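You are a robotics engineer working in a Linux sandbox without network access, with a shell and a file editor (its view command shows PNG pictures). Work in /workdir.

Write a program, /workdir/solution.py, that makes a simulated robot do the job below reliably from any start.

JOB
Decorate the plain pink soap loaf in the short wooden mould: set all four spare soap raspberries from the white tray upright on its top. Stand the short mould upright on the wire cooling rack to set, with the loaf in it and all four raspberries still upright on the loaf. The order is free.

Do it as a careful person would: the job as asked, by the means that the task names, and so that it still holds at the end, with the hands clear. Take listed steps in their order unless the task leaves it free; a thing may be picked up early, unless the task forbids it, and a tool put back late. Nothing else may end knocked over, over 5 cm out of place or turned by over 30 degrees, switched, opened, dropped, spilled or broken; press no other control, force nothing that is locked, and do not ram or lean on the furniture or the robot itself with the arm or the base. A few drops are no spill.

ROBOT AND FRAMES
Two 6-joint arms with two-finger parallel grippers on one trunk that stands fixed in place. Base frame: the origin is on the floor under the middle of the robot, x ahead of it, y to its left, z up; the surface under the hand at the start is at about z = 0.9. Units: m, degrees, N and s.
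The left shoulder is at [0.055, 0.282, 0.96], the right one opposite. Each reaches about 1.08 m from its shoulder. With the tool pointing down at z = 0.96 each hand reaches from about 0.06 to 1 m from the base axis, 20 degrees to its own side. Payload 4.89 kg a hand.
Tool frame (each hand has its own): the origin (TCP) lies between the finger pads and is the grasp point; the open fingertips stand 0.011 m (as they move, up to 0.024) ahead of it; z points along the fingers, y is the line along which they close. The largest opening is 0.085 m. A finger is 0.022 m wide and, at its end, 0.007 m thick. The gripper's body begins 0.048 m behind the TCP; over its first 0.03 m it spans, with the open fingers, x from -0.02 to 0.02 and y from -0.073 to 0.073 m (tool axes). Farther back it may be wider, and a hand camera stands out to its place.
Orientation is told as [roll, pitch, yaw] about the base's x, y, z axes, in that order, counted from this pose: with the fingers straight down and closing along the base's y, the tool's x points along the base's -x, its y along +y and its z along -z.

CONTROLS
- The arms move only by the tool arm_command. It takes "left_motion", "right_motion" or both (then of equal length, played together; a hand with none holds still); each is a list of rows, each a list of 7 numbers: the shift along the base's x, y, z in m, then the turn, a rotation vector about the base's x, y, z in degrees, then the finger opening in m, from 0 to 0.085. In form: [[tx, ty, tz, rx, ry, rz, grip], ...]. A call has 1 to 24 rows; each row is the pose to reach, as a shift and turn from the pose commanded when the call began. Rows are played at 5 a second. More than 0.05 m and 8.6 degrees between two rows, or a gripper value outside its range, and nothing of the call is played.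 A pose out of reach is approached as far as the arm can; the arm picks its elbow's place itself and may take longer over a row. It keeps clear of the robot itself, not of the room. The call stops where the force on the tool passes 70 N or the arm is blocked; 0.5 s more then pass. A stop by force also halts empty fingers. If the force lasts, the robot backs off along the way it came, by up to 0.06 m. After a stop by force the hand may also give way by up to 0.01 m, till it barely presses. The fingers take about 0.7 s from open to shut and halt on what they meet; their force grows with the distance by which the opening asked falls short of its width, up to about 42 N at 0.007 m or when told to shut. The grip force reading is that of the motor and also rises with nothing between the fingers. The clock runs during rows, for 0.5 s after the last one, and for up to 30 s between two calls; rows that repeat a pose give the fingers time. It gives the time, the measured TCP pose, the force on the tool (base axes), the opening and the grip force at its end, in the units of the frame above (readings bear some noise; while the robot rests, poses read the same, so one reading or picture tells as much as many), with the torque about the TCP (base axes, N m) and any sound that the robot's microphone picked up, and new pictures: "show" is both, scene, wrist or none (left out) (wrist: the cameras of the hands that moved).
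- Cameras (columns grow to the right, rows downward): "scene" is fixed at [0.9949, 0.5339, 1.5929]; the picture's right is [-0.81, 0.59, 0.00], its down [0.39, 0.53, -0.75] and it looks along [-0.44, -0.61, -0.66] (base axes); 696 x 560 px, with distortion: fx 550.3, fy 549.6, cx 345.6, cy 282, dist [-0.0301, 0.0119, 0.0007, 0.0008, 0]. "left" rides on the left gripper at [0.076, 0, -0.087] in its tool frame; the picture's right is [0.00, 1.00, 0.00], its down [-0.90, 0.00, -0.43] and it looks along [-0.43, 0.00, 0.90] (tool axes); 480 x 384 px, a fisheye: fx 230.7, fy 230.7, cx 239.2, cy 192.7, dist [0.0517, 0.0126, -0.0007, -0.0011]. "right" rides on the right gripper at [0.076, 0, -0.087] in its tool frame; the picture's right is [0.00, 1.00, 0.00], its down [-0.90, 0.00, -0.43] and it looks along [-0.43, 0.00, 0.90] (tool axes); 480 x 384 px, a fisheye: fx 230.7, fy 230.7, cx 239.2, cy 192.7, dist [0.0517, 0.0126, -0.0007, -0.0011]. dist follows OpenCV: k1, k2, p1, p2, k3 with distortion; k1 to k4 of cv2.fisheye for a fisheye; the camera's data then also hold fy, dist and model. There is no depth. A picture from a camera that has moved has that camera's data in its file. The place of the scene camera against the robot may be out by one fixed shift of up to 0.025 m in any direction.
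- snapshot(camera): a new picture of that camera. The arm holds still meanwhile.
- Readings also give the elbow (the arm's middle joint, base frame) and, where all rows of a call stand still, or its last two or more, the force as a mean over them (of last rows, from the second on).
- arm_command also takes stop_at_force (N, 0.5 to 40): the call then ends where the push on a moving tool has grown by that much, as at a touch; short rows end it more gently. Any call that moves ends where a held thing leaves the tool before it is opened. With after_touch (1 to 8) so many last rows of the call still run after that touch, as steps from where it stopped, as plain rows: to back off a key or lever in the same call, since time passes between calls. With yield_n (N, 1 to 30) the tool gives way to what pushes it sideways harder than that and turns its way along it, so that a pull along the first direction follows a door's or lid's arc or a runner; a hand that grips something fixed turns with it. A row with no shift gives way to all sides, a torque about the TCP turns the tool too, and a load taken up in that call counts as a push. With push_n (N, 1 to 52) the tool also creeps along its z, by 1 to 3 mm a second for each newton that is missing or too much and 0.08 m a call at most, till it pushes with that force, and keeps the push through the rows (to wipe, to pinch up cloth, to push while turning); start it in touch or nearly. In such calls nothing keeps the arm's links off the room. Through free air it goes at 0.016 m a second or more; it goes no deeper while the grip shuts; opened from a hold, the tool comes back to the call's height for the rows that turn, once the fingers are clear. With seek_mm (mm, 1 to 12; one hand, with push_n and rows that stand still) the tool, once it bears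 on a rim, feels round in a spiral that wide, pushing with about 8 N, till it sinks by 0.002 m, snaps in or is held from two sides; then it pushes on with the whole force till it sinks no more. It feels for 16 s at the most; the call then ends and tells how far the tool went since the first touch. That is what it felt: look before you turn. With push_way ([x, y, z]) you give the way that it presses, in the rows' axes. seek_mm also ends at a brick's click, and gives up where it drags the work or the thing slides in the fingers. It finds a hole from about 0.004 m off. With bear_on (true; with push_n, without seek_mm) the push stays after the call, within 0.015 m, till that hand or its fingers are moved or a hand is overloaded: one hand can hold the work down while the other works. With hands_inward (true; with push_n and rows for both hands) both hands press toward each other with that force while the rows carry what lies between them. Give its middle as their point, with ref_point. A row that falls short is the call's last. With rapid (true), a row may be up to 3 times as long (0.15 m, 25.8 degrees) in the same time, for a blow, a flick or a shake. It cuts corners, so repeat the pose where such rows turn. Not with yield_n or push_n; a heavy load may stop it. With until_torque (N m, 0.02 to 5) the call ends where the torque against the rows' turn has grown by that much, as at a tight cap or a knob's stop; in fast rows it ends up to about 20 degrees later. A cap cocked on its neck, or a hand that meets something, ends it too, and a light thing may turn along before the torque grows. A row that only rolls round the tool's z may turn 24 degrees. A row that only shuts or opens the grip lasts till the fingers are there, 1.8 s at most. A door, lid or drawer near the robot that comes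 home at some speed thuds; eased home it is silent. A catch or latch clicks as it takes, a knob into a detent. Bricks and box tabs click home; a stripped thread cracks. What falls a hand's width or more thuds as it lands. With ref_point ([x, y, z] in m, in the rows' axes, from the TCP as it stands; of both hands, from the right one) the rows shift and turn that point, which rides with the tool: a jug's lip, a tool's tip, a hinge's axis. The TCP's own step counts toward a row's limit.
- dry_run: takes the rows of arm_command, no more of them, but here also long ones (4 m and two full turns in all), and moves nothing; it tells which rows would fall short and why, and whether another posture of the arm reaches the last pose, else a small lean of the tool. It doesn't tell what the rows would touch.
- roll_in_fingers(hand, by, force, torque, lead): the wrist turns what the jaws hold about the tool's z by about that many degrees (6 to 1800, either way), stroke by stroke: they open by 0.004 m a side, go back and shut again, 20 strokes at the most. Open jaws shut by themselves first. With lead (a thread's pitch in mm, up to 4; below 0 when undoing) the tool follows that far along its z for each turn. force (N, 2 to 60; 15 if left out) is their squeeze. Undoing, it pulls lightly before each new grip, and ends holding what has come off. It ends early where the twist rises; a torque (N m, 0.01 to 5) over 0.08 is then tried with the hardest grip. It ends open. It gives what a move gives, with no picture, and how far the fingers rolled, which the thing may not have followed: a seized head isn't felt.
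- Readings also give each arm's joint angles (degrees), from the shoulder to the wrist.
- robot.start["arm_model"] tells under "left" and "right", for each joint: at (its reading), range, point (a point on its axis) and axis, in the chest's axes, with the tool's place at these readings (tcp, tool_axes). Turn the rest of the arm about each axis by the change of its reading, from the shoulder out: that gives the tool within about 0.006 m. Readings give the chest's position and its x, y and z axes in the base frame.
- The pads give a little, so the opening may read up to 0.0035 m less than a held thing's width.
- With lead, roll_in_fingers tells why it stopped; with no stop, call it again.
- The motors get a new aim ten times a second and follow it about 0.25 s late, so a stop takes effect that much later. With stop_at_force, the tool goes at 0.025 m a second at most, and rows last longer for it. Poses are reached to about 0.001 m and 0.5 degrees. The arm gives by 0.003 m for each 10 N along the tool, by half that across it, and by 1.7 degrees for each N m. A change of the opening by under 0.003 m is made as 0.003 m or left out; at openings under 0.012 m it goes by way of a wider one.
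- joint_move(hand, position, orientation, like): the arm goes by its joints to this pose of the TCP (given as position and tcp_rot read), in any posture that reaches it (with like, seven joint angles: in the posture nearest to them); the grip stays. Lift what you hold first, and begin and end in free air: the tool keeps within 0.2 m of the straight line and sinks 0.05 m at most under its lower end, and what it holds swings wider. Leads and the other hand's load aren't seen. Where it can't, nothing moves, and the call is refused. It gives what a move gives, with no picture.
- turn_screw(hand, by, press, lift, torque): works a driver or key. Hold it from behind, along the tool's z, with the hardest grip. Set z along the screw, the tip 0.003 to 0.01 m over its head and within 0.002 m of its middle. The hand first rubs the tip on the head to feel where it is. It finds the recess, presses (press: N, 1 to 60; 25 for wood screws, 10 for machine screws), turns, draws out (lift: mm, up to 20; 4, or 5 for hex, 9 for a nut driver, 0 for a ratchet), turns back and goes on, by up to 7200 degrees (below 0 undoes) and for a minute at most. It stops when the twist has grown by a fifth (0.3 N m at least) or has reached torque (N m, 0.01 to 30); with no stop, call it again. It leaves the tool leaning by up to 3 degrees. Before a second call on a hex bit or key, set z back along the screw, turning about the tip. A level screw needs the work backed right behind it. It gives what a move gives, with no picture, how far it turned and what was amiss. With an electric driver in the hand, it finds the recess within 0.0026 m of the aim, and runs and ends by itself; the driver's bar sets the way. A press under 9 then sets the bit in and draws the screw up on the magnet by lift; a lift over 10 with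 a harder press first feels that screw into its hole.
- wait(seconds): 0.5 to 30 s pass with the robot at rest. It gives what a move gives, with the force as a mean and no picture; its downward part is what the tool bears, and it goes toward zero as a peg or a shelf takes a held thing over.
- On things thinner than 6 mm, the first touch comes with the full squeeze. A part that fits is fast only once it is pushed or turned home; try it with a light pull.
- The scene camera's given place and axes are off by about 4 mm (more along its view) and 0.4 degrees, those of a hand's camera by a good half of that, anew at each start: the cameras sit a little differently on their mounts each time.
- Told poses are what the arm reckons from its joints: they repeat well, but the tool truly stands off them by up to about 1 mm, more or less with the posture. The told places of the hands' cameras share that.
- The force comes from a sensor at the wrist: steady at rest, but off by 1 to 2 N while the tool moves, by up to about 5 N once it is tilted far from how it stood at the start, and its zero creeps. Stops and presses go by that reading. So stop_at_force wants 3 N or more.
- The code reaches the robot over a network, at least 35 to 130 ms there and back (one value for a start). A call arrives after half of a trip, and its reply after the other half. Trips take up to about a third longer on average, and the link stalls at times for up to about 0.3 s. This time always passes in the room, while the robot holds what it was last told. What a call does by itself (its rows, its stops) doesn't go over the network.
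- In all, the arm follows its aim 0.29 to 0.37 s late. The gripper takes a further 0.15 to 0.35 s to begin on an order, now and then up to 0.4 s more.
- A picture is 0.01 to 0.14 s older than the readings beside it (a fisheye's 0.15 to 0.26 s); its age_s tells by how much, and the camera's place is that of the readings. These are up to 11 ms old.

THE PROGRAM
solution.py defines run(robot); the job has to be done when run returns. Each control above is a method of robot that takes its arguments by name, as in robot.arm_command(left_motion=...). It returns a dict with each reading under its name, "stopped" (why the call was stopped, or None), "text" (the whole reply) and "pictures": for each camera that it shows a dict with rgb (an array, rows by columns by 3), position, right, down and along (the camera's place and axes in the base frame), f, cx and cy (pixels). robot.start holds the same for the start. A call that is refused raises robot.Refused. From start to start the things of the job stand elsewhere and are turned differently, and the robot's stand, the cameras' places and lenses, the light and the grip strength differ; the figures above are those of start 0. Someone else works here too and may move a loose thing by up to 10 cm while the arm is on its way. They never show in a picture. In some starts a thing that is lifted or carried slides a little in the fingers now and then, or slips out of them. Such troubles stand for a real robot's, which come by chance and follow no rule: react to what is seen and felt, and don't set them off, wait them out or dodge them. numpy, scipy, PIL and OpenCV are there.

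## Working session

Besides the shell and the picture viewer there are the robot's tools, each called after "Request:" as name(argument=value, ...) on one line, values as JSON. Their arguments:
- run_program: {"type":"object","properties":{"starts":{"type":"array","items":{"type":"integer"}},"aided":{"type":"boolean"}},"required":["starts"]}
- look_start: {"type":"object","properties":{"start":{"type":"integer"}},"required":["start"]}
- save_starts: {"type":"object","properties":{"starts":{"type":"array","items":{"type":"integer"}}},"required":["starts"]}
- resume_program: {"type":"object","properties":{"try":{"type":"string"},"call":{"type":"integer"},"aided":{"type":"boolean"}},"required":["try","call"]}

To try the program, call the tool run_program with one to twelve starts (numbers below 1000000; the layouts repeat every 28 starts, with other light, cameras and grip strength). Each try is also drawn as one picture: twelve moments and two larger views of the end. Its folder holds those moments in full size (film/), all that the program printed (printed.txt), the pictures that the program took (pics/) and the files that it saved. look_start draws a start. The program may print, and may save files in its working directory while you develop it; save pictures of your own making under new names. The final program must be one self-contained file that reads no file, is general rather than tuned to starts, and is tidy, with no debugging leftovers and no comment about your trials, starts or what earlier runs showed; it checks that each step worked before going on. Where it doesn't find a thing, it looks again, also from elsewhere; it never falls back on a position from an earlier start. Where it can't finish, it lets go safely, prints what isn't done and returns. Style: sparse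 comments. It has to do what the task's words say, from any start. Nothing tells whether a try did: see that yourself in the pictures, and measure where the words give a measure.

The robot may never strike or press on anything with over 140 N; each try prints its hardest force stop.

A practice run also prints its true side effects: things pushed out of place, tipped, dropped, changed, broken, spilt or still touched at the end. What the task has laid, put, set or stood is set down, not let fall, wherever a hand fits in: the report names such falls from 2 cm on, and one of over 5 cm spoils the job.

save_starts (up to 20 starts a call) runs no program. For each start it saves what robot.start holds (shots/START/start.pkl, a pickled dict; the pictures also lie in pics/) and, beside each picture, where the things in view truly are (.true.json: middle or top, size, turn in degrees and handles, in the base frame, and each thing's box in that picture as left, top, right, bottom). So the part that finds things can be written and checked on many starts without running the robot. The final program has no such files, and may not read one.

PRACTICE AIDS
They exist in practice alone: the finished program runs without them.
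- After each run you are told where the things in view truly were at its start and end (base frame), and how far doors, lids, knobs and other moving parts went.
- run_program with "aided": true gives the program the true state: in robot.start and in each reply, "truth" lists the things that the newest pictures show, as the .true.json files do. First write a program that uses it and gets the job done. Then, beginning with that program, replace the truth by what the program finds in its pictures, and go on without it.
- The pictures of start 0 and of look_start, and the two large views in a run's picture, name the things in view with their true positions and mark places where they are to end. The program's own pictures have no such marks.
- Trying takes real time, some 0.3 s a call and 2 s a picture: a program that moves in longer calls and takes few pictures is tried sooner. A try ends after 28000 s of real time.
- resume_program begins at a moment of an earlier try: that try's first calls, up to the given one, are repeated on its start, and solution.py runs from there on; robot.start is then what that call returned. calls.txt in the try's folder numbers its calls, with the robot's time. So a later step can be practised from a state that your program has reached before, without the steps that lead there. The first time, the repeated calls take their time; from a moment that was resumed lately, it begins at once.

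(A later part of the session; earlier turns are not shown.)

```bash
cd /workdir && cat job.py
```

```text
SIDES = {"left": 1, "right": -1}
LOOKOUTS = [((0.72, 0.17), (0.45, -0.17)), ((0.62, 0.35), (0.5, -0.4)), ((0.68, 0.0), (0.35, -0.3))]
SEARCH = [(0.5, 0.05), (0.4, -0.15), (0.35, 0.15), (0.65, 0.2), (0.62, -0.08), (0.45, 0.35), (0.4, -0.3)]
RIGHT_REST = pose_at([0.47, -0.41, 1.35])
LEFT_REST = pose_at([0.45, 0.3, 1.2])
EYE = CLEAR - CAMERA[2]
SQUEEZE, STIFFNESS = 24.0, 2500.0


def camera_over(xy, z, yaw=0.0):
    return pose_at(lift(xy, z), yaw, part=CAMERA)


def beside(mould, hand, gap, back=0.0, rise=0.0):
    """The pose in which both open fingertips of a hand stand a gap away from a long side of the mould."""
    side = SIDES[hand]
    xy = mould.world([-back, side * (MOULD[1] / 2 + 0.0156 + gap)])
    return pose_at(lift(xy, mould.z + 0.043 + rise), mould.yaw + 90 * side, lean=45, roll=-10 * side * (back > 0))


def shoulder_corner(pose):
    """The outer corner of the right shoulder's housing, which swings at the rack's height, for a pose of that hand."""
    axis, tool_length, wrist_offset, corner = np.array([0.06, -0.42]), 0.242, 0.134, [0.046, 0.21]
    x, y = pose[:2] - tool_length * frame(pose)[:2, 2] - axis
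    swing = np.arctan2(y, x) - np.arcsin(min(wrist_offset / np.hypot(x, y), 1))
    return axis + corner @ axes(np.degrees(swing))


def fingers_at(pose, width):
    """Points that outline the gripper."""
    pads = [(x, s * y, z) for x in np.linspace(-0.011, 0.011, 5) for y in (width / 2, width / 2 + 0.008)
            for z in (TIP, TIP - 0.006, TIP - 0.014) for s in (-1, 1)]
    links = [(x, y, z) for x in (-0.02, 0.02) for y in np.linspace(-0.06, 0.06, 7) for z in (-0.022, -0.045)]
    housing = [(x, y, -0.075) for x in (-0.05, 0.1) for y in (-0.03, 0.03)]
    return pose[:3] + np.array(pads + links + housing) @ frame(pose).T


def tips_down(pose, floor):
    """Slides a pose along the fingers till their lowest corner is at the given height."""
    tool = frame(pose)
    lowest = pose[2] + tool[2, 2] * TIP - 0.011 * abs(tool[2, 0])
    return pose + np.r_[tool[:, 2] * (floor - lowest) / tool[2, 2], 0, 0, 0]


class Job:
    def __init__(self, robot):
        self.arms = Arms(robot)
        self.rack = find_rack([self.arms.view("right", robot.start)])
        self.mould = self.tray = self.load = None
        self.surveyed, self.placed = False, 0
        self.sightings = []  # upright raspberries seen from several sides
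        self.lost = []  # places where a raspberry was left or dropped
        self.failed = []  # grasps that did not work

    # Finding things

    def survey(self):
        arms, rack, mould = self.arms, None, None
        for left, right in LOOKOUTS:
            right = pose_at([*right, 1.255])
            if self.rack:
                right = camera_over(self.rack.xy, TABLE + 0.44, wrap(self.rack.yaw - 55, 180) - 35)
                right[:2] = np.maximum(right[:2], [0.38, -0.32])
            arms.travel(left=pose_at([*left, 1.2], lean=-20), right=right)
            views = [arms.look(hand) for hand in HANDS]
            self.rack = rack = find_rack(views[1:], self.rack if self.mould else None) or rack or find_rack(views)
            mould = max(filter(None, [*map(find_mould, views), mould]), key=lambda m: m.seen, default=None)
            if rack and mould and rack.seen > 0.7:
                self.note_mould(mould)
                self.surveyed = True
                return
        raise Trouble(f"the {'cooling rack' if mould else 'short mould'} is not in sight")

    def note_mould(self, mould):
        mould.z = RACK_TOP if self.rack.outside(mould.xy) < 0 else TABLE
        self.mould = mould

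    def mould_on_rack(self):
        return bool(self.mould and self.rack) and self.rack.outside(self.mould.outline()).max() < -0.012

    def floor_at(self, view, ray):
        for box, floor in ((self.mould, self.mould.z + LOAF_HEIGHT), (self.tray, TRAY_FLOOR), (self.rack, RACK_TOP)):
            if box and box.outside(view.meet(ray, floor + BERRY_WAIST)) < 0:
                return floor
        return TABLE

    def look_down(self, xy, z, yaw):
        """A picture from straight over a place, with the left hand turned as near to the yaw as the arm allows."""
        for turn in (0, -15, -30, -180, 90):
            pose = camera_over(xy, z, yaw + turn)
            if self.arms.reaches("left", pose):
                self.arms.travel(left=pose)
                return self.arms.look()
        return None

    def calibrated(self):
        return sum(len(group) > 2 for group in self.sightings) > 2

    def examine(self, top, floor, wanted, thorough):
        """The raspberries in a view from above; if thorough, they are also seen from two sides."""
        groups = [[spot] for spot in find_berries(top, self.floor_at) if wanted(spot)]
        if not (groups and thorough):
            return [fit_berry(group) for group in groups]
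        middle = np.mean([group[0].point[:2] for group in groups], 0)
        for heading in (45, 135, 0, -45, 200):
            if heading not in (45, 135) and min(map(len, groups)) > 1:
                break
            for slant in (0.9, 0.7, 0.5):
                pose = camera_over(middle + slant * (EYE - floor) * axes(heading)[0], EYE, heading - 90)
                if self.arms.reaches("left", pose):
                    self.arms.travel(left=pose)
                    spots = find_berries(self.arms.look(), lambda view, ray: floor)
                    for group in groups:
                        group += nearest(spots, group[0].point, 0.018)
                    break
        if not self.calibrated() and not self.lost:
            self.sightings += groups
            self.arms.mount["left"] = calibrate(self.sightings)
        return [fit_berry(group) for group in groups]

    def read_loaf(self):
        if np.linalg.norm((self.arms.aim["right"] - RIGHT_REST)[:3]) > 0.01:
            self.arms.travel(right=RIGHT_REST)
        for height in (EYE, EYE + 0.15, EYE, EYE):
            view = self.look_down(self.mould.xy, height, self.mould.yaw + 90)
            mould = view and find_mould(view)
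            if mould:
                shift = np.linalg.norm(mould.xy - self.mould.xy)
                self.surveyed &= bool(shift < 0.015)
                self.note_mould(mould)
                if shift < 0.015 and height == EYE:
                    break
        else:
            self.surveyed = False
            raise Trouble("the mould is not where it was")
        loaf = mould.z + LOAF_HEIGHT

        def on_loaf(spot):
            return spot.floor == loaf

        berries = self.examine(view, loaf, on_loaf, False)
        if len(berries) >= 4 or any(berry.tilt != UPRIGHT for berry in berries):
            berries = self.examine(view, loaf, on_loaf, True)
        return berries

    def read_tray(self):
        guesses = [self.tray] if self.tray else []
        for guess in itertools.chain(guesses, self.tray_guesses()):
            view = self.look_down(guess.xy, EYE, wrap(guess.yaw + 45, 180) + 45)
            tray = view and find_tray(view)
            if tray:
                self.tray = tray
                berries = self.examine(view, TRAY_FLOOR, lambda spot: spot.floor == TRAY_FLOOR,
                                       bool(self.lost) or not self.calibrated())
                self.tray = find_tray(view) or tray
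                return berries
        return []

    def loose_spots(self, places):
        """Looks over places from high up and gives what could be raspberries off the loaf."""
        for xy in places:
            view = self.look_down(xy, EYE + 0.08, 45)
            if view:
                spots = filter(Spot.is_loose, find_berries(view, self.floor_at))
                yield sorted(spots, key=lambda spot: np.linalg.norm(spot.point[:2] - xy))

    def tray_guesses(self):
        for spots in self.loose_spots([(0.62, 0.12), *SEARCH]):
            points = np.array([spot.point[:2] for spot in spots]).reshape(-1, 2)
            if len(points):
                near = np.linalg.norm(points[:, None] - points, axis=-1) < 0.17
                group = points[near[near.sum(1).argmax()]]
                yield Box((group.min(0) + group.max(0)) / 2, 0, TRAY)

    def find_stray(self):
        around = self.mould.world([(0, 0.09), (0.13, 0), (0, -0.09), (-0.13, 0)])
        for spots in self.loose_spots([*self.lost[::-1][:3], *around, *SEARCH]):
            for spot in spots[:3]:
                view = self.look_down(spot.point, EYE, 45)
                berries = view and self.examine(view, spot.floor, lambda other: other.floor <= RACK_TOP
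                                                and np.linalg.norm((other.point - spot.point)[:2]) < 0.05, True)
                if berries and all(berry.views > 1 for berry in berries):
                    return berries
        return []

    # The mould: too wide for one gripper, so it is carried between both hands

    def come_beside(self, hands, back):
        """Brings the hands down next to the mould and checks on the way that it is still there."""
        arms = self.arms
        for hand in hands:
            arms.grip[hand] = WIDE
        arms.travel(**{hand: beside(self.mould, hand, 0.03, back, 0.11) for hand in hands})
        for rise in (0.045, 0.0, None):
            mould = find_mould(arms.look())
            if not mould or np.linalg.norm(mould.xy - self.mould.xy) > 0.015 or abs(mould.yaw - self.mould.yaw) > 5:
                raise Trouble("the mould has moved")
            self.note_mould(mould)
            if rise is not None:
                arms.move(guard=10, **{hand: beside(mould, hand, 0.03, back, rise) for hand in hands})

    def leave_mould(self, hands):
        """Draws the hands back from the mould and lifts them only once they are off it."""
        arms = self.arms
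        apart = {hand: arms.pose(hand) + np.r_[0.025 * axes(arms.aim[hand][3])[0], 0, 0, 0, 0] for hand in hands}
        for moving in (hands, hands, hands[:1], hands[-1:]):
            with contextlib.suppress(Trouble):
                arms.move(step=0.012, **{hand: apart[hand] for hand in moving})
                break
        if self.load and self.strain()[0] > 6:
            raise Trouble("the hands still press on the mould")
        self.load = None
        arms.move(**{hand: raised(arms.aim[hand], 0.11) for hand in hands})

    def plan_hold(self):
        """How far the mould has to be slid toward the right hand, and where along it both can hold it."""
        choices = itertools.product((0, 0.05, 0.1, 0.15, 0.2), (0.012, 0.03))
        stages = [(0.03, 0.11), (-0.02, 0), (-0.02, 0.045)]
        for slide, back in sorted(choices, key=lambda choice: choice[0] + 4 * choice[1]):
            farther = Box(self.mould.world([0, -slide]) + [0.008, 0], self.mould.yaw, MOULD, self.mould.z)
            if all(self.arms.reaches(hand, *(beside(farther, hand, gap, back, rise) for gap, rise in stages))
                   for hand in HANDS[::-1]):
                return slide, back
        raise Trouble("the mould is out of reach")

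    def strain(self):
        """The squeeze on the mould and the weight that the hands bear."""
        left, right = (self.arms.force(hand) - self.load[hand] for hand in HANDS)
        return (left - right)[:2] @ axes(self.arms.aim["left"][3])[0] / 2, -(left + right)[2]

    def landing(self, back):
        """The mould's place: near the rack's middle, away from the table's edge, and clear of the right shoulder."""
        rack, plans = self.rack, []
        wish = rack.local([max(rack.xy[0], 0.42), rack.xy[1]])
        for turn, aside in itertools.product(range(0, 21, 5), np.arange(0, 0.13, 0.01)):
            yaw = max(wrap(rack.yaw, 90), 0) + turn
            slack = np.maximum((RACK - MOULD @ np.abs(axes(yaw - rack.yaw))) / 2 - [0.04, 0.022], 0)
            shift = np.clip(wish + axes(rack.yaw) @ [0, aside], -slack, slack)
            mould = Box(rack.world(shift), yaw, MOULD, RACK_TOP)
            clash = max(0.007 - rack.outside(shoulder_corner(beside(mould, "right", 0.03, back))), 0)
            edgeward = max(rack.xy[0] + 0.003 - mould.xy[0], 0)
            plans.append((np.abs(shift - wish).sum() + 0.00025 * turn ** 2 + 20 * clash + 10 * edgeward, mould))
        return min(plans, key=lambda plan: plan[0])[1]

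    def move_mould(self):
        arms = self.arms
        self.surveyed = False
        slide, back = self.plan_hold()
        if slide:
            self.come_beside(["left"], 0)
            arms.move(step=0.012, guard=20, left=beside(self.mould, "left", -slide - 0.002))
            self.leave_mould(["left"])
            self.mould.xy = self.mould.world([0, -slide])
        self.come_beside(HANDS, back)
        start, goal, gap = self.mould, self.landing(back), -0.004
        self.load = {hand: arms.force(hand) for hand in HANDS}
        while True:
            arms.move(step=0.008, pressing=True, **{hand: beside(start, hand, gap, back) for hand in HANDS})
            missing = SQUEEZE - self.strain()[0]
            if missing < 3:
                break
            gap -= min(missing / STIFFNESS, 0.005)
            if gap < -0.025:
                raise Trouble("the hands did not meet the mould")

        high = RACK_TOP + 0.027
        corner = [0.75 * goal.xy[0] + 0.25 * start.xy[0], start.xy[1]]
        stops = np.array([[*start.xy, start.yaw, start.z], [*start.xy, start.yaw, high], [*corner, start.yaw, high],
                          [*goal.xy, goal.yaw, high], [*goal.xy, goal.yaw, RACK_TOP + 0.007]])
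        for a, b in zip(stops, stops[1:]):
            count = int(max(np.linalg.norm((b - a)[[0, 1, 3]]) / 0.012, abs(b - a)[2] / 1.5)) + 4
            boxes = [Box(s[:2], s[2], MOULD, s[3]) for s in a + (b - a) * eased(count)[:, None]]
            paths = {hand: [beside(box, hand, gap, back) for box in boxes + boxes[-1:]] for hand in HANDS}
            stopped = arms.play(paths, pressing=True)
            squeeze, weight = self.strain()
            if stopped or squeeze < 8 or weight < 3:
                raise Trouble("the hold on the mould is not sound")
            gap += np.clip((squeeze - np.clip(squeeze, SQUEEZE, SQUEEZE + 8)) / STIFFNESS, -0.003, 0.003)
        self.set_mould_down()

    def set_mould_down(self):
        arms = self.arms
        while self.strain()[1] > 3 and arms.aim["left"][2] > TABLE + 0.036:
            arms.move(pressing=True, **{hand: raised(arms.aim[hand], -0.003) for hand in HANDS})
        self.leave_mould(HANDS)

    # The raspberries

    def room(self, points, berry, others):
        """The horizontal distance from each point to the nearest thing that stands as high as it."""
        mould, tray = self.mould, self.tray
        walls = mould.outside(points)
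        things = [(mould.z + MOULD_HEIGHT, -walls - WALL if berry.floor > RACK_TOP else walls)]
        if tray:
            walls = tray.outside(points)
            things.append((TRAY_RIM, -walls if berry.floor == TRAY_FLOOR else walls - TRAY_WALL))
        if berry.floor == TABLE:
            things.append((RACK_TOP, self.rack.outside(points) - 0.004))
        things += [(other.floor + 0.019, np.linalg.norm(points[..., :2] - other.xy, axis=-1) - 0.01)
                   for other in others if other is not berry]
        return np.min([np.where(points[..., 2] < top + 0.0015, gap, 1.0) for top, gap in things], 0)

    def grasps(self, berry, others, anyhow):
        """Poses with the pads on the raspberry and room for the fingers, each with its merit."""
        square = (self.tray if berry.floor < RACK_TOP and self.tray else self.mould).yaw + np.arange(0, 360, 15)
        if anyhow:
            turns = itertools.product(square, (0, 14))
        elif berry.tilt == UPRIGHT:
            turns = [(wrap(yaw, 180), 0) for yaw in square[:12]]
        else:
            behind = berry.heading + np.array([168, 180, 192])
            turns = [(yaw, -25) for yaw in (square if berry.tilt == ON_TIP else behind)]
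        ring = berry.point - 0.006 * berry.axis
        failed = [pose[3] for pose in self.failed if np.linalg.norm(pose[:2] - berry.xy) < 0.02]
        for yaw, lean in turns:
            if any(abs(wrap(other - yaw, 180)) < 8 for other in failed):
                continue
            skew = abs(wrap(yaw - berry.heading, 180)) if berry.tilt % 180 else 0
            shifts = [-0.002] if lean < 0 else np.arange(-0.006, 0.0061, 0.002)
            for x, y in itertools.product(shifts, (0, -0.0025, 0.0025)):
                pose = tips_down(pose_at(ring, wrap(yaw + 40, 360) - 40, lean, part=(x, y, TIP)), berry.floor)
                room = self.room(np.vstack([fingers_at(pose, AJAR), fingers_at(pose, 0.02)]), berry, others).min()
                if room > 0.0012:
                    cost = 0.3 * abs(x) + 0.5 * abs(y) + 5e-5 * skew + 2e-6 * abs(pose[3] - 30) + 1e-4 * abs(lean)
                    yield min(room, 0.005) - cost, pose

    def choose(self, berries, others):
        """A raspberry and a grasp for it: one that advances the job if there is one, else any."""
        for anyhow in (False, True):
            options = [(berry.tilt, -merit, berry, pose)
                       for berry in berries for merit, pose in self.grasps(berry, others, anyhow)]
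            tried = set()
            for *_, berry, pose in sorted(options, key=lambda option: option[:2]):
                if (berry, *pose[3:]) not in tried and self.arms.reaches("left", raised(pose, 0.12), pose):
                    return berry, pose
                tried.add((berry, *pose[3:]))
        return None, None

    def hover(self, berry, pose, width):
        """Comes over a raspberry and corrects the pose by a last look."""
        arms = self.arms
        arms.grip["left"] = width
        above = raised(pose, 0.04 - (pose[2] - tips_down(pose, berry.floor)[2]))
        arms.travel(left=above)
        spots = find_berries(arms.look(), lambda view, ray: berry.floor)
        spots = nearest(spots, berry.point, 0.008)
        if spots and berry.tilt == UPRIGHT:
            return pose + np.r_[spots[0].point[:2] - berry.xy, 0, 0, 0, 0]
        if not spots and not pose[5]:
            raise Trouble("the raspberry has moved")
        return pose

    def come_down(self, pose, beyond):
        """Lowers the left hand till it touches, and gives the height of that over the pose."""
        for _ in range(2):
            touched = (self.arms.aim["left"][2] > pose[2] + 0.007 and self.arms.touch(raised(pose, 0.005), 0.003)
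                       or self.arms.touch(raised(pose, -beyond), 0.0005))
            height = self.arms.pose("left")[2] - pose[2]
            if not touched or height < 0.002:
                break
        return height

    def nudge(self, berry, others):
        """Slides a hemmed-in raspberry into the open, between loose fingertips that stay above the rim."""
        cage, tips, plans = 0.022, lift(berry.xy, max(berry.floor + 0.01, TRAY_RIM + 0.002)), []
        lengths = (0.012, 0.02, 0.03, 0.06, 0.1)
        for heading, length, x in itertools.product(range(0, 360, 15), lengths, (0, -0.006, 0.006)):
            steps = np.linspace(0, length, 8)[:, None] * np.r_[axes(heading)[0], 0]
            pose = pose_at(tips, wrap(heading + 90, 180), part=(x, 0, TIP))
            fingers = self.room(fingers_at(pose, cage) + steps[:, None], berry, others).min()
            track = self.room(lift(berry.point + steps, berry.floor), berry, others)
            if fingers > 0.001 and track.min() > min(track[0], BERRY_RADIUS) - 0.0005:
                merit = min(track[-1], 0.025) - 0.1 * length - 0.5 * abs(x)
                plans.append((merit, pose, steps[-1] * (1 + 0.003 / length)))
        if not plans:
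            return False
        _, pose, shift = max(plans, key=lambda plan: plan[0])
        pose = self.hover(berry, pose, cage)
        if self.arms.touch(pose, 0.002) or self.arms.touch(pose + np.r_[shift, 0, 0, 0], 0.002):
            raise Trouble("the fingers met something beside the raspberry")
        self.arms.move(step=0.01, left=raised(self.arms.aim["left"], 0.025))
        self.lost.append(berry.xy + shift[:2])
        return True

    def pick(self, berry, pose):
        """Takes a raspberry and gives its middle in the tool's axes."""
        arms = self.arms
        self.failed.append(pose)
        pose = self.hover(berry, pose, AJAR)
        height = self.come_down(pose, 0.0025)
        if height > 0.004:
            raise Trouble("the fingers met something beside the raspberry")
        arms.move(left=raised(pose, max(height + 0.0015, 0)))
        arms.fingers(PINCH)
        held = (berry.point - arms.aim["left"][:3]) @ frame(arms.aim["left"]) * [1, 0, 1]
        if not arms.holding():
            raise Trouble("the fingers missed the raspberry")
        arms.move(step=0.012, left=raised(arms.aim["left"], 0.03))
        self.failed.pop()
        return held

    def carry(self, pose):
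        """Carries a raspberry low to a place just over the pose, rising only where the mould is near."""
        arms = self.arms
        start, goal = arms.aim["left"], raised(pose, 0.03)
        line = start + (goal - start) * np.linspace(0, 1, 30)[:, None]
        near = np.flatnonzero(self.mould.outside(line) < 0.075)
        low, high = RACK_TOP + TIP + 0.028, self.mould.z + LOAF_HEIGHT + TIP + 0.03
        legs = [(line[0], low), (line[-1], low)]
        if len(near):
            first, last = line[near[0]], line[near[-1]]
            legs = [(line[0], low), (first, low)] * bool(near[0]) + [(first, high), (last, high)]
            legs += [(last, low), (line[-1], low)] * bool(near[-1] < len(line) - 1)
        for stop in [np.r_[point[:2], z, point[3:]] for point, z in legs] + [goal]:
            if not arms.holding():
                raise Trouble("the raspberry slipped out")
            if np.abs(stop - arms.aim["left"]).max() > 0.003:
                arms.move(step=0.025, left=stop)

    def put(self, pose):
        if self.come_down(pose, 0.005) > 0.01:
            raise Trouble("the raspberry met something on the way down")
        self.let_go()

    def let_go(self):
        self.arms.fingers(AJAR + 0.002)
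        self.arms.move(step=0.012, left=raised(self.arms.aim["left"], 0.03))

    def place(self, held, present):
        for _ in range(3):
            mould, plans = self.mould, []
            slots = [(x, 0) for x in (-0.057, 0.057, -0.019, 0.019)]
            for slot in slots + list(itertools.product(np.arange(-0.06, 0.061, 0.01), (0, -0.013, 0.013))):
                berry = Berry(mould.world(slot), mould.z + LOAF_HEIGHT)
                pose = pose_at(berry.point, mould.yaw, part=held)
                points = np.vstack([fingers_at(pose, AJAR), berry.point + lift(0.01 * fan(12), 0)])
                plans.append((min(self.room(points, berry, present).min(), 0.008), pose))
            pose = max(plans, key=lambda plan: plan[0])[1]
            self.carry(pose)
            if mould_is_there(self.arms.look(), mould):
                return self.put(pose)
            present = self.read_loaf()
        raise Trouble("the mould keeps moving")

    def free_place(self):
        """A bare piece of the table, on the left hand's side, where the hand can lean over."""
        for xy in ((0.45, 0.22), (0.55, 0.35), (0.7, 0.2)):
            view, cells = self.look_down(xy, EYE + 0.12, 45), grid(xy, 0.25, 0.005)
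            if not view:
                continue
            free = (bare_table(view, cells) > 0.06) & (cells[..., 1] > self.mould.xy[1] + 0.2)
            for box in filter(None, (self.rack, self.tray)):
                free &= box.outside(cells) > 0.06
            if free.any():
                return cells[free][np.linalg.norm(cells[free] - xy, axis=1).argmin()]
        raise Trouble("there is no free place to set the raspberry upright")

    def set_aside(self, berry, pose):
        """Sets a raspberry on the bare table, turned toward upright as far as this grasp allows."""
        xy = self.free_place()
        lean, askew = pose[5], wrap(pose[3] - berry.heading - 180, 360) if berry.tilt % 180 else 0
        turns = [berry.tilt - rest for rest in (30, ON_SIDE, ON_SHOULDER) if abs(askew) < 15]
        turn = max([t for t in turns if 0 <= t <= 50 - lean], default=0)
        held = self.pick(berry, pose)
        goal = pose_at(lift(xy, TABLE + 0.0095), np.clip(wrap(90 + askew, 360), -150, 150), lean + turn, part=held)
        goal[2] = max(goal[2], TABLE - TIP * frame(goal)[2, 2] + 0.011 * abs(frame(goal)[2, 0]))
        self.carry(np.r_[goal[:5], 0] + [0, 0, 0.015, 0, 0, 0])
        self.arms.move(step=0.02, turn=5, left=raised(goal, 0.025))
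        self.lost.append(xy)
        self.put(goal)

    def sits_well(self, berry):
        return berry.tilt == UPRIGHT and (np.abs(self.mould.local(berry.xy)) < [0.075, 0.029]).all()

    def step(self):
        """Does the next thing that is needed; True once the job is seen to be done."""
        if self.load:
            self.set_mould_down()
        if not self.surveyed:
            self.survey()
        if not self.mould_on_rack():
            self.move_mould()
            return False
        present = self.read_loaf()
        if not self.surveyed:
            return False
        self.placed = sum(map(self.sits_well, present))
        if self.placed >= 4:
            return True
        berries = [berry for berry in present if not self.sits_well(berry)] or self.read_tray() or self.find_stray()
        if not berries:
            raise Trouble("a raspberry is not in sight")
        others = berries + present
        berry, pose = self.choose(berries, others)
        if not berry:
            self.failed = []
            if not any(self.nudge(berry, others) for berry in berries):
                raise Trouble("there is no room to grasp a raspberry")
        elif berry.tilt == UPRIGHT and not pose[5]:
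            self.place(self.pick(berry, pose), [other for other in present if other is not berry])
        else:
            self.set_aside(berry, pose)
        return False

    def recover(self):
        """Sets down whatever is held and lifts the hands clear."""
        arms = self.arms
        if self.load:
            self.set_mould_down()
        elif arms.grip["left"] == PINCH:
            self.lost.append(arms.aim["left"][:2])
            if arms.holding():
                arms.touch(raised(arms.aim["left"], TABLE + TIP - 0.004 - arms.aim["left"][2]), 0.002)
            self.let_go()
        arms.travel(**{hand: raised(pose, max(CLEAR - pose[2], 0)) for hand, pose in arms.aim.items()})


def run(robot):
    job, done, troubles = Job(robot), False, 0
    for _ in range(45):
        try:
            done = job.step()
        except (Trouble, robot.Refused, ValueError, cv2.error) as trouble:
            print("Trouble:", trouble)
            troubles += 1
            with contextlib.suppress(Trouble, robot.Refused):
                job.recover()
        if done or troubles >= 14:
            break
    with contextlib.suppress(Trouble, robot.Refused):
        job.recover()
        job.arms.travel(left=LEFT_REST, right=RIGHT_REST)
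    if done:
        print("Done: the mould stands on the rack with four raspberries upright on the loaf.")
    else:
        print(f"Not done: the mould is {'' if job.mould_on_rack() else 'not '}on the rack, "
              f"and {4 - job.placed} of the four raspberries are not upright on the loaf.")
```

```bash
cd /workdir && cat per.py mot.py
```

```text
"""Stands the short soap mould on the cooling rack, then sets the four raspberries upright on its loaf.

Everything is found with the hand cameras. Lengths are in metres and angles in degrees, in the base frame.
"""
import contextlib
import itertools

import cv2
import numpy as np
from scipy.optimize import least_squares
from scipy.spatial.transform import Rotation as Rot

TABLE = 0.9
RACK, RACK_TOP = np.array([0.40, 0.26]), TABLE + 0.018
MOULD, MOULD_HEIGHT, WALL = np.array([0.20, 0.10]), 0.062, 0.009
LOAF, LOAF_HEIGHT = np.array([0.179, 0.080]), 0.056
TRAY, TRAY_FLOOR, TRAY_RIM = np.array([0.162, 0.122]), TABLE + 0.002, TABLE + 0.010
TRAY_WALL = 0.002
BERRY_RADIUS, BERRY_WAIST, BERRY_MIDDLE = 0.0095, 0.0055, 0.0085
BERRY_SHAPE = np.array([[0.3, 2, 5, 8, 11, 14, 16, 16.7], [8.3, 9.4, 9.6, 9.1, 8, 5.9, 3, 0]]) / 1000
UPRIGHT, ON_SIDE, ON_SHOULDER, ON_TIP = 0, 105, 133, 180


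def axes(yaw):
    c, s = np.cos(np.radians(yaw)), np.sin(np.radians(yaw))
    return np.array([[c, s], [-s, c]])


def wrap(angle, period):
    return (angle + period / 2) % period - period / 2


def lift(xy, z):
    xy = np.asarray(xy, float)
    return np.concatenate([xy[..., :2], np.full(xy.shape[:-1] + (1,), z)], -1)


def grid(centre, half, step):
    g = np.arange(-half, half + step / 2, step)
    return np.stack(np.meshgrid(g, g, indexing="ij"), -1) + np.asarray(centre)[:2]


class Box:
    """A rectangle on the table: middle, yaw of its long side, size and the height it stands on."""

    def __init__(self, xy, yaw, size, z=TABLE):
        self.xy, self.yaw, self.size, self.z = np.array(xy[:2], float), yaw, size, z
        self.seen = 0.0  # the share of its outline that was in sight

    def local(self, points):
        return (np.asarray(points)[..., :2] - self.xy) @ axes(self.yaw).T

    def world(self, points):
        return np.asarray(points) @ axes(self.yaw) + self.xy

    def outside(self, points):
        return (np.abs(self.local(points)) - self.size / 2).max(-1)

    def outline(self, grow=0.0, n=12):
        t, one = np.linspace(-1, 1, n, endpoint=False), np.ones(n)
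        unit = np.vstack([np.c_[t, -one], np.c_[one, t], np.c_[-t, one], np.c_[-one, -t]])
        return self.world(unit * (self.size / 2 + grow))


class View:
    """A hand camera's picture with its geometry and colour measures."""

    def __init__(self, picture, white, mount=np.zeros(6)):
        self.picture = picture
        self.focal = np.array([picture["f"], picture["fy"]])
        self.centre = np.array([picture["cx"], picture["cy"]])
        self.remount(mount)
        rgb = cv2.GaussianBlur(picture["rgb"].astype(np.float32), (0, 0), 0.7) / np.float32(white) + 6
        self.red = np.log(rgb[..., 0] / rgb[..., 1])
        self.yellow = np.log(rgb[..., 1] / rgb[..., 2])
        self.light = np.log(rgb.mean(2))
        v, u = np.indices(self.red.shape)
        low = v > self.centre[1] + 0.03 * self.focal[1]
        dark = self.light < np.percentile(self.light[~low], 75) - 1.0
        fingers = cv2.erode((low & dark & (self.red < 0.3)).astype(np.uint8), np.ones((5, 5)))
        fingers = cv2.dilate(fingers, np.ones((15, 15))) > 0
        self.valid = ~fingers & (np.hypot(u - self.centre[0], v - self.centre[1]) < 1.1 * self.focal[0])
        self.valid &= (v >= 2) & (v < int(self.centre[1] + 0.4 * self.focal[1])) & (u >= 2) & (u < u.max() - 1)

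    def remount(self, mount):
        told = np.array([self.picture[k] for k in ("right", "down", "along")], float)
        self.origin = np.array(self.picture["position"], float) + mount[:3] @ told
        self.axes = Rot.from_rotvec(mount[3:]).as_matrix() @ told

    def bend(self, angle):
        return 1 + np.polyval([*self.picture["dist"][::-1], 0], angle ** 2)

    def project(self, points):
        q = (np.asarray(points, float) - self.origin) @ self.axes.T
        radius = np.hypot(q[..., 0], q[..., 1]) + 1e-12
        angle = np.minimum(np.arctan2(radius, q[..., 2]), 1.6)
        return q[..., :2] * (angle * self.bend(angle) / radius)[..., None] * self.focal + self.centre

    def rays(self, pixels):
        m = (np.asarray(pixels, float) - self.centre) / self.focal
        angle = radius = np.linalg.norm(m, axis=-1) + 1e-12
        for _ in range(10):
            angle = radius / self.bend(angle)
        return np.concatenate([m * (np.sin(angle) / radius)[..., None], np.cos(angle)[..., None]], -1) @ self.axes

    def meet(self, rays, z):
        return self.origin + rays * ((z - self.origin[2]) / np.minimum(rays[..., 2], -0.02))[..., None]

    def sample(self, image, points):
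        pixels = self.project(points).astype(np.float32)
        flat = pixels.reshape(-1, pixels.shape[-2], 2)
        return cv2.remap(image.astype(np.float32), flat, None, cv2.INTER_LINEAR).reshape(pixels.shape[:-1])

    def sees(self, points):
        return self.sample(self.valid, points) > 0.99

    def blobs(self, mask, least):
        found, _ = cv2.findContours((mask & self.valid).astype(np.uint8), cv2.RETR_EXTERNAL, cv2.CHAIN_APPROX_NONE)
        inner = cv2.erode(self.valid.astype(np.uint8), np.ones((3, 3))) > 0
        return [(c[:, 0], inner[c[:, 0, 1], c[:, 0, 0]]) for c in found if cv2.contourArea(c) >= least]


def white_of(picture):
    rgb = cv2.blur(picture["rgb"].astype(np.float32), (5, 5))[10:200:3, 40:-40:3].reshape(-1, 3) + 1
    rgb = rgb[rgb.mean(1) >= np.percentile(rgb.mean(1), 60)]
    return np.median(rgb / rgb.mean(1)[:, None], 0)


def find_mould(view):
    """Fits the pink loaf's outline, as far as the mould's rim leaves it in sight."""
    best = None
    for contour, free in view.blobs((view.red - view.yellow > 0.09) & (view.red > 0.12), 250):
        rays = view.rays(contour)
        middle, sides, yaw = cv2.minAreaRect(view.meet(rays, TABLE + LOAF_HEIGHT)[:, :2].astype(np.float32))
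        if free.mean() < 0.6 or not (0.1 < max(sides) < 0.27 and 0.05 < min(sides) < 0.13):
            continue
        rays = rays[free]

        def misfit(p):
            loaf = Box(p[:2], p[3], LOAF).outside(view.meet(rays, p[2] + LOAF_HEIGHT))
            rim = Box(p[:2], p[3], MOULD - 2 * WALL).outside(view.meet(rays, p[2] + MOULD_HEIGHT))
            return np.r_[np.maximum(loaf, rim) + p[4], 0.05 * (p[2] - TABLE), p[4] - 0.001]

        guess = [*middle, TABLE, yaw + 90 * (sides[1] > sides[0]), 0.001]
        bounds = [-np.inf, -np.inf, TABLE - 0.012, -np.inf, -0.001], [np.inf, np.inf, RACK_TOP + 0.015, np.inf, 0.003]
        fit = least_squares(misfit, guess, bounds=bounds, loss="soft_l1", f_scale=0.001, x_scale=[1, 1, 1, 500, 1])
        mould = Box(fit.x[:2], wrap(fit.x[3], 180), MOULD, fit.x[2])
        rim = lift(mould.outline(-WALL / 2), mould.z + MOULD_HEIGHT)
        mould.seen = view.sees(rim).mean()
        wood = (view.sample(view.yellow, rim) > 0.25)[view.sees(rim)].sum() / len(rim)
        error = np.percentile(np.abs(fit.fun), 70)
        if wood > max(0.45, 0.75 * mould.seen) and error < 0.003:
            if best is None or mould.seen > best.seen:
                best = mould
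    return best


def best_box(score, cells, size, band, yaws):
    """Places a rectangle on a map of cell scores; band(image, width, height) rates it at every place."""
    step, middle = cells[1, 0, 0] - cells[0, 0, 0], (len(cells) - 1) / 2
    best = None
    for yaw in yaws:
        turn = axes(yaw).T[::-1, ::-1]
        warp = np.c_[turn, middle - turn @ [middle, middle]]
        turned = cv2.warpAffine(score.astype(np.float32), warp, score.shape,
                                flags=cv2.INTER_LINEAR | cv2.WARP_INVERSE_MAP, borderMode=cv2.BORDER_REPLICATE)
        rating = band(turned, size / step)
        at = np.unravel_index(rating.argmax(), rating.shape)
        if best is None or rating[at] > best[0]:
            best = rating[at], (np.array(at) - middle) * step @ axes(yaw) + cells.mean((0, 1)), yaw
    return Box(best[1], wrap(best[2], 180), size), best[0]


def block(image, size):
    rows, columns = np.round(np.asarray(size) / 2).astype(int) * 2 + 1
    return cv2.boxFilter(image, -1, (int(columns), int(rows)), normalize=False, borderType=cv2.BORDER_CONSTANT)


def find_rack(views, last=None):
    """Looks for a rack-sized patch of fine grey lines; where it is hidden, its last known place counts."""
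    cells = grid((0.5, -0.05), 0.6, 0.004)
    points, votes, count, window = lift(cells, RACK_TOP), 0, 0, np.ones((5, 5))
    for view in views:
        light = np.exp(view.light - np.percentile(view.light[view.valid], 80))
        lines = cv2.morphologyEx(light, cv2.MORPH_CLOSE, window) - cv2.morphologyEx(light, cv2.MORPH_OPEN, window)
        tint = cv2.blur(np.abs(view.red) + np.abs(view.yellow), (3, 3)) > 0.25
        near = np.linalg.norm(points - view.origin, axis=-1) < 1.8 * (view.origin[2] - RACK_TOP)
        seen = view.sees(points) & near & (view.sample(cv2.dilate(tint.astype(np.uint8), window), points) == 0)
        energy = cv2.morphologyEx(cv2.blur(view.sample(lines, points), (3, 3)), cv2.MORPH_OPEN, np.ones((9, 9)))
        level = 0.007 + np.percentile(lines[view.valid], 25)
        votes, count = votes + seen * np.clip(2 * np.log((energy + 1e-5) / level), -1, 1), count + seen
    score = np.where(count > 0, votes / np.maximum(count, 1), 0.5 * (last.outside(cells) < 0) if last else 0)

    def rate(image, size):
        return cv2.GaussianBlur(2 * block(image, size + 2) - block(image, size + 12), (0, 0), 1.5)

    rack, _ = best_box(score, cells, RACK, rate, np.arange(0, 180, 4))
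    rack, _ = best_box(score, cells, RACK, rate, rack.yaw + np.arange(-3, 3.1, 0.5))
    inside = (rack.outside(cells) < -0.01) & (count > 0)
    rack.seen = np.any([view.sees(lift(rack.outline(0.01), RACK_TOP)) for view in views], 0).mean()
    rack.z = RACK_TOP
    return rack if inside.sum() * 0.004 ** 2 > 0.3 * RACK.prod() and score[inside].mean() > 0.6 else None


def across(ray):
    side = np.cross(ray, [0.6, 0.8, 0.05])
    side /= np.linalg.norm(side)
    return np.array([side, np.cross(ray, side)])


def fan(n):
    angle = np.arange(n) * 2 * np.pi / n
    return np.c_[np.cos(angle), np.sin(angle)]


class Spot:
    """A raspberry in one picture: its outline, and its middle if it rests at the given height."""

    def __init__(self, view, pixel, edge, floor):
        self.view, self.pixel, self.edge, self.floor = view, pixel, edge, floor

    @property
    def point(self):
        return self.view.meet(self.view.rays(self.pixel), self.floor + BERRY_WAIST)

    def is_loose(self):
        """Whether it lies on something colourless, unlike the raspberries that decorate a loaf."""
        tint = np.abs(self.view.red) + np.abs(self.view.yellow)
        around = self.point + lift(0.026 * fan(32), 0)
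        return self.floor <= RACK_TOP and (self.view.sample(tint, around) < 0.2).mean() > 0.4


def trace(view, pixel, floor):
    radii, ways = np.arange(0, 0.0166, 0.0005), fan(32)
    for _ in range(2):
        ray = view.rays(pixel)
        middle, plane = view.meet(ray, floor + BERRY_WAIST), across(ray)
        points = middle + (ways @ plane)[:, None] * radii[:, None]
        red = view.sample(view.red, points)
        inner, outer = np.median(red[:, :12]), np.median(red[:, -4:])
        above = red - (outer + 0.35 * (inner - outer))
        last = len(radii) - 1 - np.argmax(above[:, ::-1] > 0, 1)
        good = np.flatnonzero((last > 8) & (last < len(radii) - 5) & view.sees(points)[:, :26].all(1))
        if len(good) < 16 or inner < 0.6 or inner - outer < 0.3:
            return None
        a, b = above[good, last[good]], above[good, last[good] + 1]
        edge = ways[good] * (radii[last[good]] + 0.0005 * a / (a - b))[:, None]
        circle = least_squares(lambda p: np.linalg.norm(edge - p[:2], axis=1) - p[2], [0, 0, BERRY_RADIUS],
                               loss="soft_l1", f_scale=0.0005)
        pixel = view.project(middle + circle.x[:2] @ plane)
    if not 0.8 < circle.x[2] / BERRY_RADIUS < 1.25:
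        return None
    return Spot(view, pixel, view.project(middle + edge @ plane), floor)


def find_berries(view, floor_at):
    mask = ((view.red > 0.56) & (view.yellow < 0.25) & view.valid).astype(np.uint8)
    mask = cv2.morphologyEx(mask, cv2.MORPH_CLOSE, np.ones((3, 3)))
    depth = cv2.GaussianBlur(cv2.distanceTransform(mask, cv2.DIST_L2, 5), (0, 0), 0.8)
    peaks = np.argwhere((depth >= cv2.dilate(depth, np.ones((5, 5)))) & (depth > 1.8))
    spots = []
    for v, u in sorted(peaks, key=lambda p: -depth[tuple(p)]):
        ray = view.rays([u, v])
        if ray[2] > -0.25:
            continue
        floor = floor_at(view, ray)
        point = view.meet(ray, floor + BERRY_WAIST)
        size = depth[v, u] / view.focal[0] * np.linalg.norm(point - view.origin) / BERRY_RADIUS
        spot = trace(view, np.array([u, v], float), floor) if 0.45 < size < 1.4 else None
        if spot and all(np.linalg.norm(spot.point - other.point) > 0.01 for other in spots):
            spots.append(spot)
    return spots


def nearest(spots, point, within):
    spots = sorted(spots, key=lambda spot: np.linalg.norm((spot.point - point)[:2]))
    return [spot for spot in spots[:1] if np.linalg.norm((spot.point - point)[:2]) < within]


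def calibrate(groups):
    """Finds how the camera sits on its mount from things of known height seen in several pictures."""
    def misfit(mount):
        gaps = [mount / [0.003, 0.003, 0.005, 0.006, 0.006, 0.006]]
        for group in groups:
            for spot in group:
                spot.view.remount(mount)
            points = np.array([spot.point[:2] for spot in group])
            gaps.append((points - points.mean(0)).ravel() / 0.0004)
        return np.concatenate(gaps)

    fit = least_squares(misfit, np.zeros(6), loss="soft_l1", x_scale=0.003)
    misfit(fit.x)
    return fit.x


def find_tray(view):
    """From above the tray its shaded inner walls end in a bright rim on all four sides."""
    step = 0.001
    cells = grid(view.origin, 0.17, step)
    points = lift(cells, TRAY_RIM)
    plain = view.sample(cv2.dilate(np.abs(view.red) + np.abs(view.yellow), np.ones((3, 3))), points) < 0.2
    light = np.where(view.sees(points) & plain, view.sample(view.light, points), np.nan)
    outward = np.sign(np.arange(len(cells)) - len(cells) // 2)[:, None]

    def lines(image, length):
        rise = np.tanh(np.nan_to_num(np.gradient(image, axis=0)) * outward / 0.04).astype(np.float32)
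        return block(rise, (0, length)) / np.float32(length)

    def rate(image, size):
        sides, rating = (lines(image, size[1]), lines(image.T, size[0]).T), -1
        for scale in np.arange(0.93, 1.075, 0.01):  # the camera's height is not known exactly
            four = [np.roll(sides[k], round(way * scale * size[k] / 2), k) for k in (0, 1) for way in (1, -1)]
            rating = np.maximum(rating, (sum(four) + 2 * np.min(four, 0)) / 6)
        return rating

    inner = TRAY - 2 * TRAY_WALL
    tray, _ = best_box(light, cells, inner, rate, np.arange(0, 180, 2))
    tray, rating = best_box(light, cells, inner, rate, tray.yaw + np.arange(-1.5, 1.6, 0.25))
    return tray if rating > 0.48 else None


class Berry:
    """A raspberry's middle, the height it rests on, its tilt, where its tip points and how many views show it."""

    def __init__(self, xy, floor, tilt=UPRIGHT, heading=0.0, views=0):
        self.point, self.floor, self.tilt, self.heading = lift(xy, floor + BERRY_MIDDLE), floor, tilt, heading
        self.xy, self.views = self.point[:2], views
        self.axis = np.r_[np.sin(np.radians(tilt)) * axes(heading)[0], np.cos(np.radians(tilt))]


def fit_berry(spots):
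    """Matches the raspberry's shape, in each way that it can rest, to its outlines."""
    heights, radii = BERRY_SHAPE
    ways, start, floor = fan(48), spots[0].point, spots[0].floor
    sights = []
    for spot in spots:
        ray, rays = spot.view.rays(spot.pixel), spot.view.rays(spot.edge)
        sights.append((spot.view.origin, ray, rays / (rays @ ray)[:, None], ways @ across(ray)))

    def misfit(p, tilt):
        berry = Berry(p[:2], floor + p[2], tilt, p[3])
        gaps = [[1.5 * p[2]]]
        for origin, ray, rays, normals in sights:
            edge = origin + rays * ((berry.point - origin) @ ray) - berry.point
            along = (normals @ berry.axis)[:, None]
            reach = (along * (heights - BERRY_MIDDLE) + np.sqrt(np.abs(1 - along ** 2)) * radii).max(1)
            gap = (edge @ normals.T - reach).max(1)
            gaps.append(gap - 0.7 * gap.mean())
        return np.concatenate(gaps) * 1000

    fits = []
    for tilt in (UPRIGHT, ON_SIDE, ON_SHOULDER, ON_TIP) if len(spots) > 1 else (UPRIGHT, ON_SIDE):
        for heading in range(0, 360, 90) if tilt % 180 else [0]:
            fit = least_squares(misfit, [*start[:2], 0, heading], args=(tilt,), loss="soft_l1", f_scale=0.6,
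                                x_scale=[1e-3, 1e-3, 1e-3, 20], max_nfev=15, ftol=1e-3)
            fits.append((fit.cost, Berry(fit.x[:2], floor, tilt, fit.x[3] * bool(tilt % 180), len(spots))))
    return min(fits, key=lambda fit: fit[0] * (0.75 if fit[1].tilt == UPRIGHT else 1))[1]


def mould_is_there(view, mould):
    rim = lift(mould.outline(-WALL / 2), mould.z + MOULD_HEIGHT)
    loaf = lift(mould.outline(-0.025), mould.z + LOAF_HEIGHT)
    wood = view.sample(view.yellow, rim)[view.sees(rim)] > 0.25
    pink = view.sample(view.red - view.yellow, loaf)[view.sees(loaf)] > 0.07
    return min(len(wood), len(pink)) > 8 and wood.mean() > 0.7 and pink.mean() > 0.9


def bare_table(view, cells):
    """For each cell, how far the plain table top extends around it."""
    points = lift(cells, TABLE)
    light = cv2.GaussianBlur(view.light, (0, 0), 1.2)
    lines = cv2.morphologyEx(light, cv2.MORPH_GRADIENT, np.ones((3, 3)))
    plain = (lines < 0.07) & (np.abs(view.red) + np.abs(view.yellow) < 0.2) & (light > np.percentile(light, 75) - 0.6)
    free = np.pad((view.sample(plain, points) > 0.9) & view.sees(points), 1).astype(np.uint8)
    return cv2.distanceTransform(free, cv2.DIST_L2, 5)[1:-1, 1:-1] * (cells[1, 0, 0] - cells[0, 0, 0])


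HANDS = ("left", "right")
DOWN = np.diag([-1.0, 1.0, -1.0])
CAMERA = np.array([0.076, 0.0, -0.087])
WIDE, AJAR, PINCH = 0.085, 0.028, 0.0135
TIP = 0.024
CLEAR = TABLE + 0.14


class Trouble(Exception):
    """A step did not work out."""


def turn_of(pose):
    return Rot.from_euler("ZXY", pose[3:], degrees=True)


def frame(pose):
    return turn_of(pose).as_matrix() @ DOWN


def pose_at(point, yaw=0.0, lean=0.0, roll=0.0, part=(0, 0, 0)):
    """The pose (x, y, z, yaw, roll, lean) that brings a part of the tool to a point."""
    pose = np.array([0, 0, 0, yaw, roll, lean], float)
    pose[:3] = point - frame(pose) @ part
    return pose


def raised(pose, by):
    return pose + [0, 0, by, 0, 0, 0]


def eased(count):
    t = np.arange(1, count + 1) / count
    return t * t * (3 - 2 * t)


class Arms:
    """Moves the hands to poses in the base frame and takes their pictures."""

    def __init__(self, robot):
        self.robot, self.now = robot, robot.start
        self.aim = {hand: np.zeros(6) for hand in HANDS}
        self.aim = {hand: self.pose(hand) for hand in HANDS}
        self.grip = {hand: WIDE for hand in HANDS}
        self.white = {hand: white_of(robot.start["pictures"][hand]) for hand in HANDS}
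        self.mount = {hand: np.zeros(6) for hand in HANDS}

    def pose(self, hand):
        angles = Rot.from_euler("xyz", self.now[hand + "_tcp_rot"], degrees=True).as_euler("ZXY", degrees=True)
        angles[0] = self.aim[hand][3] + wrap(angles[0] - self.aim[hand][3], 360)
        return np.r_[self.now[hand + "_position"], angles]

    def force(self, hand):
        return np.array(self.now[hand + "_force"], float)

    def view(self, hand, reply):
        return View(reply["pictures"][hand], self.white[hand], self.mount[hand])

    def look(self, hand="left"):
        return self.view(hand, self.robot.snapshot(camera=hand))

    def rows(self, hand, poses):
        base = self.aim[hand]
        return [np.r_[pose[:3] - base[:3], (turn_of(pose) * turn_of(base).inv()).as_rotvec(degrees=True),
                      self.grip[hand]].tolist() for pose in poses]

    def reaches(self, hand, *poses):
        stops = [self.aim[hand], *poses]
        path = [a + (b - a) * t for a, b in zip(stops, stops[1:]) for t in (0.25, 0.5, 0.75, 1)]
        reply = self.robot.dry_run(**{hand + "_motion": self.rows(hand, path)})
        return "row " not in str(reply.get(hand + " hand would fall short", ""))

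    def play(self, paths, pressing=False, **options):
        """Plays lists of poses and tells why it stopped early, if it did."""
        for first in range(0, len(next(iter(paths.values()))), 24):
            parts = {hand: path[first:first + 24] for hand, path in paths.items()}
            self.now = self.robot.arm_command(
                **{hand + "_motion": self.rows(hand, part) for hand, part in parts.items()}, **options)
            stopped = self.now["stopped"]
            for hand, part in parts.items():
                if not stopped:
                    self.aim[hand] = part[-1]
                if stopped or not pressing:
                    self.aim[hand] = self.pose(hand)
            if stopped:
                return stopped
        return None

    def move(self, step=0.04, turn=6.5, pressing=False, guard=None, **goals):
        count = 1
        for hand, goal in goals.items():
            change = goal - self.aim[hand]
            count = max(count, 1.5 * np.linalg.norm(change[:3]) / step, 1.5 * np.linalg.norm(change[3:]) / turn)
        shares = np.r_[eased(int(np.ceil(count))), 1]
        paths = {hand: [self.aim[hand] + (goal - self.aim[hand]) * s for s in shares] for hand, goal in goals.items()}
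        stopped = self.play(paths, pressing, **({"stop_at_force": guard} if guard else {}))
        if stopped:
            raise Trouble(f"a move stopped: {stopped}")
        for hand, goal in goals.items():
            miss = self.pose(hand) - goal
            if not pressing and (np.linalg.norm(miss[:3]) > 0.008 or np.abs(miss[3:]).max() > 4):
                raise Trouble(f"the {hand} hand fell short of its goal")

    def travel(self, **goals):
        """Goes up, across and down."""
        for poses in (self.aim, goals):
            high = {hand: raised(poses[hand], max(CLEAR - poses[hand][2], 0)) for hand in goals}
            if any(np.abs(high[hand] - self.aim[hand]).max() > 0.004 for hand in goals):
                self.move(**high)
        if any(goal[2] < CLEAR - 0.004 for goal in goals.values()):
            self.move(step=0.025, **goals)

    def fingers(self, width, hand="left"):
        self.grip[hand] = width
        self.play({hand: [self.aim[hand]] * 4})
        return self.now[hand + "_grip_width"]

    def touch(self, goal, step):
        """Creeps toward a pose with the left hand; True if it met something on the way."""
        start = self.aim["left"]
        count = int(np.linalg.norm((goal - start)[:3]) / step) + 1
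        path = [start + (goal - start) * k / count for k in range(1, count + 1)]
        return bool(self.play({"left": path}, pressing=True, stop_at_force=3.5))

    def holding(self):
        return self.grip["left"] == PINCH and self.now["left_grip_width"] > PINCH + 0.0015
```

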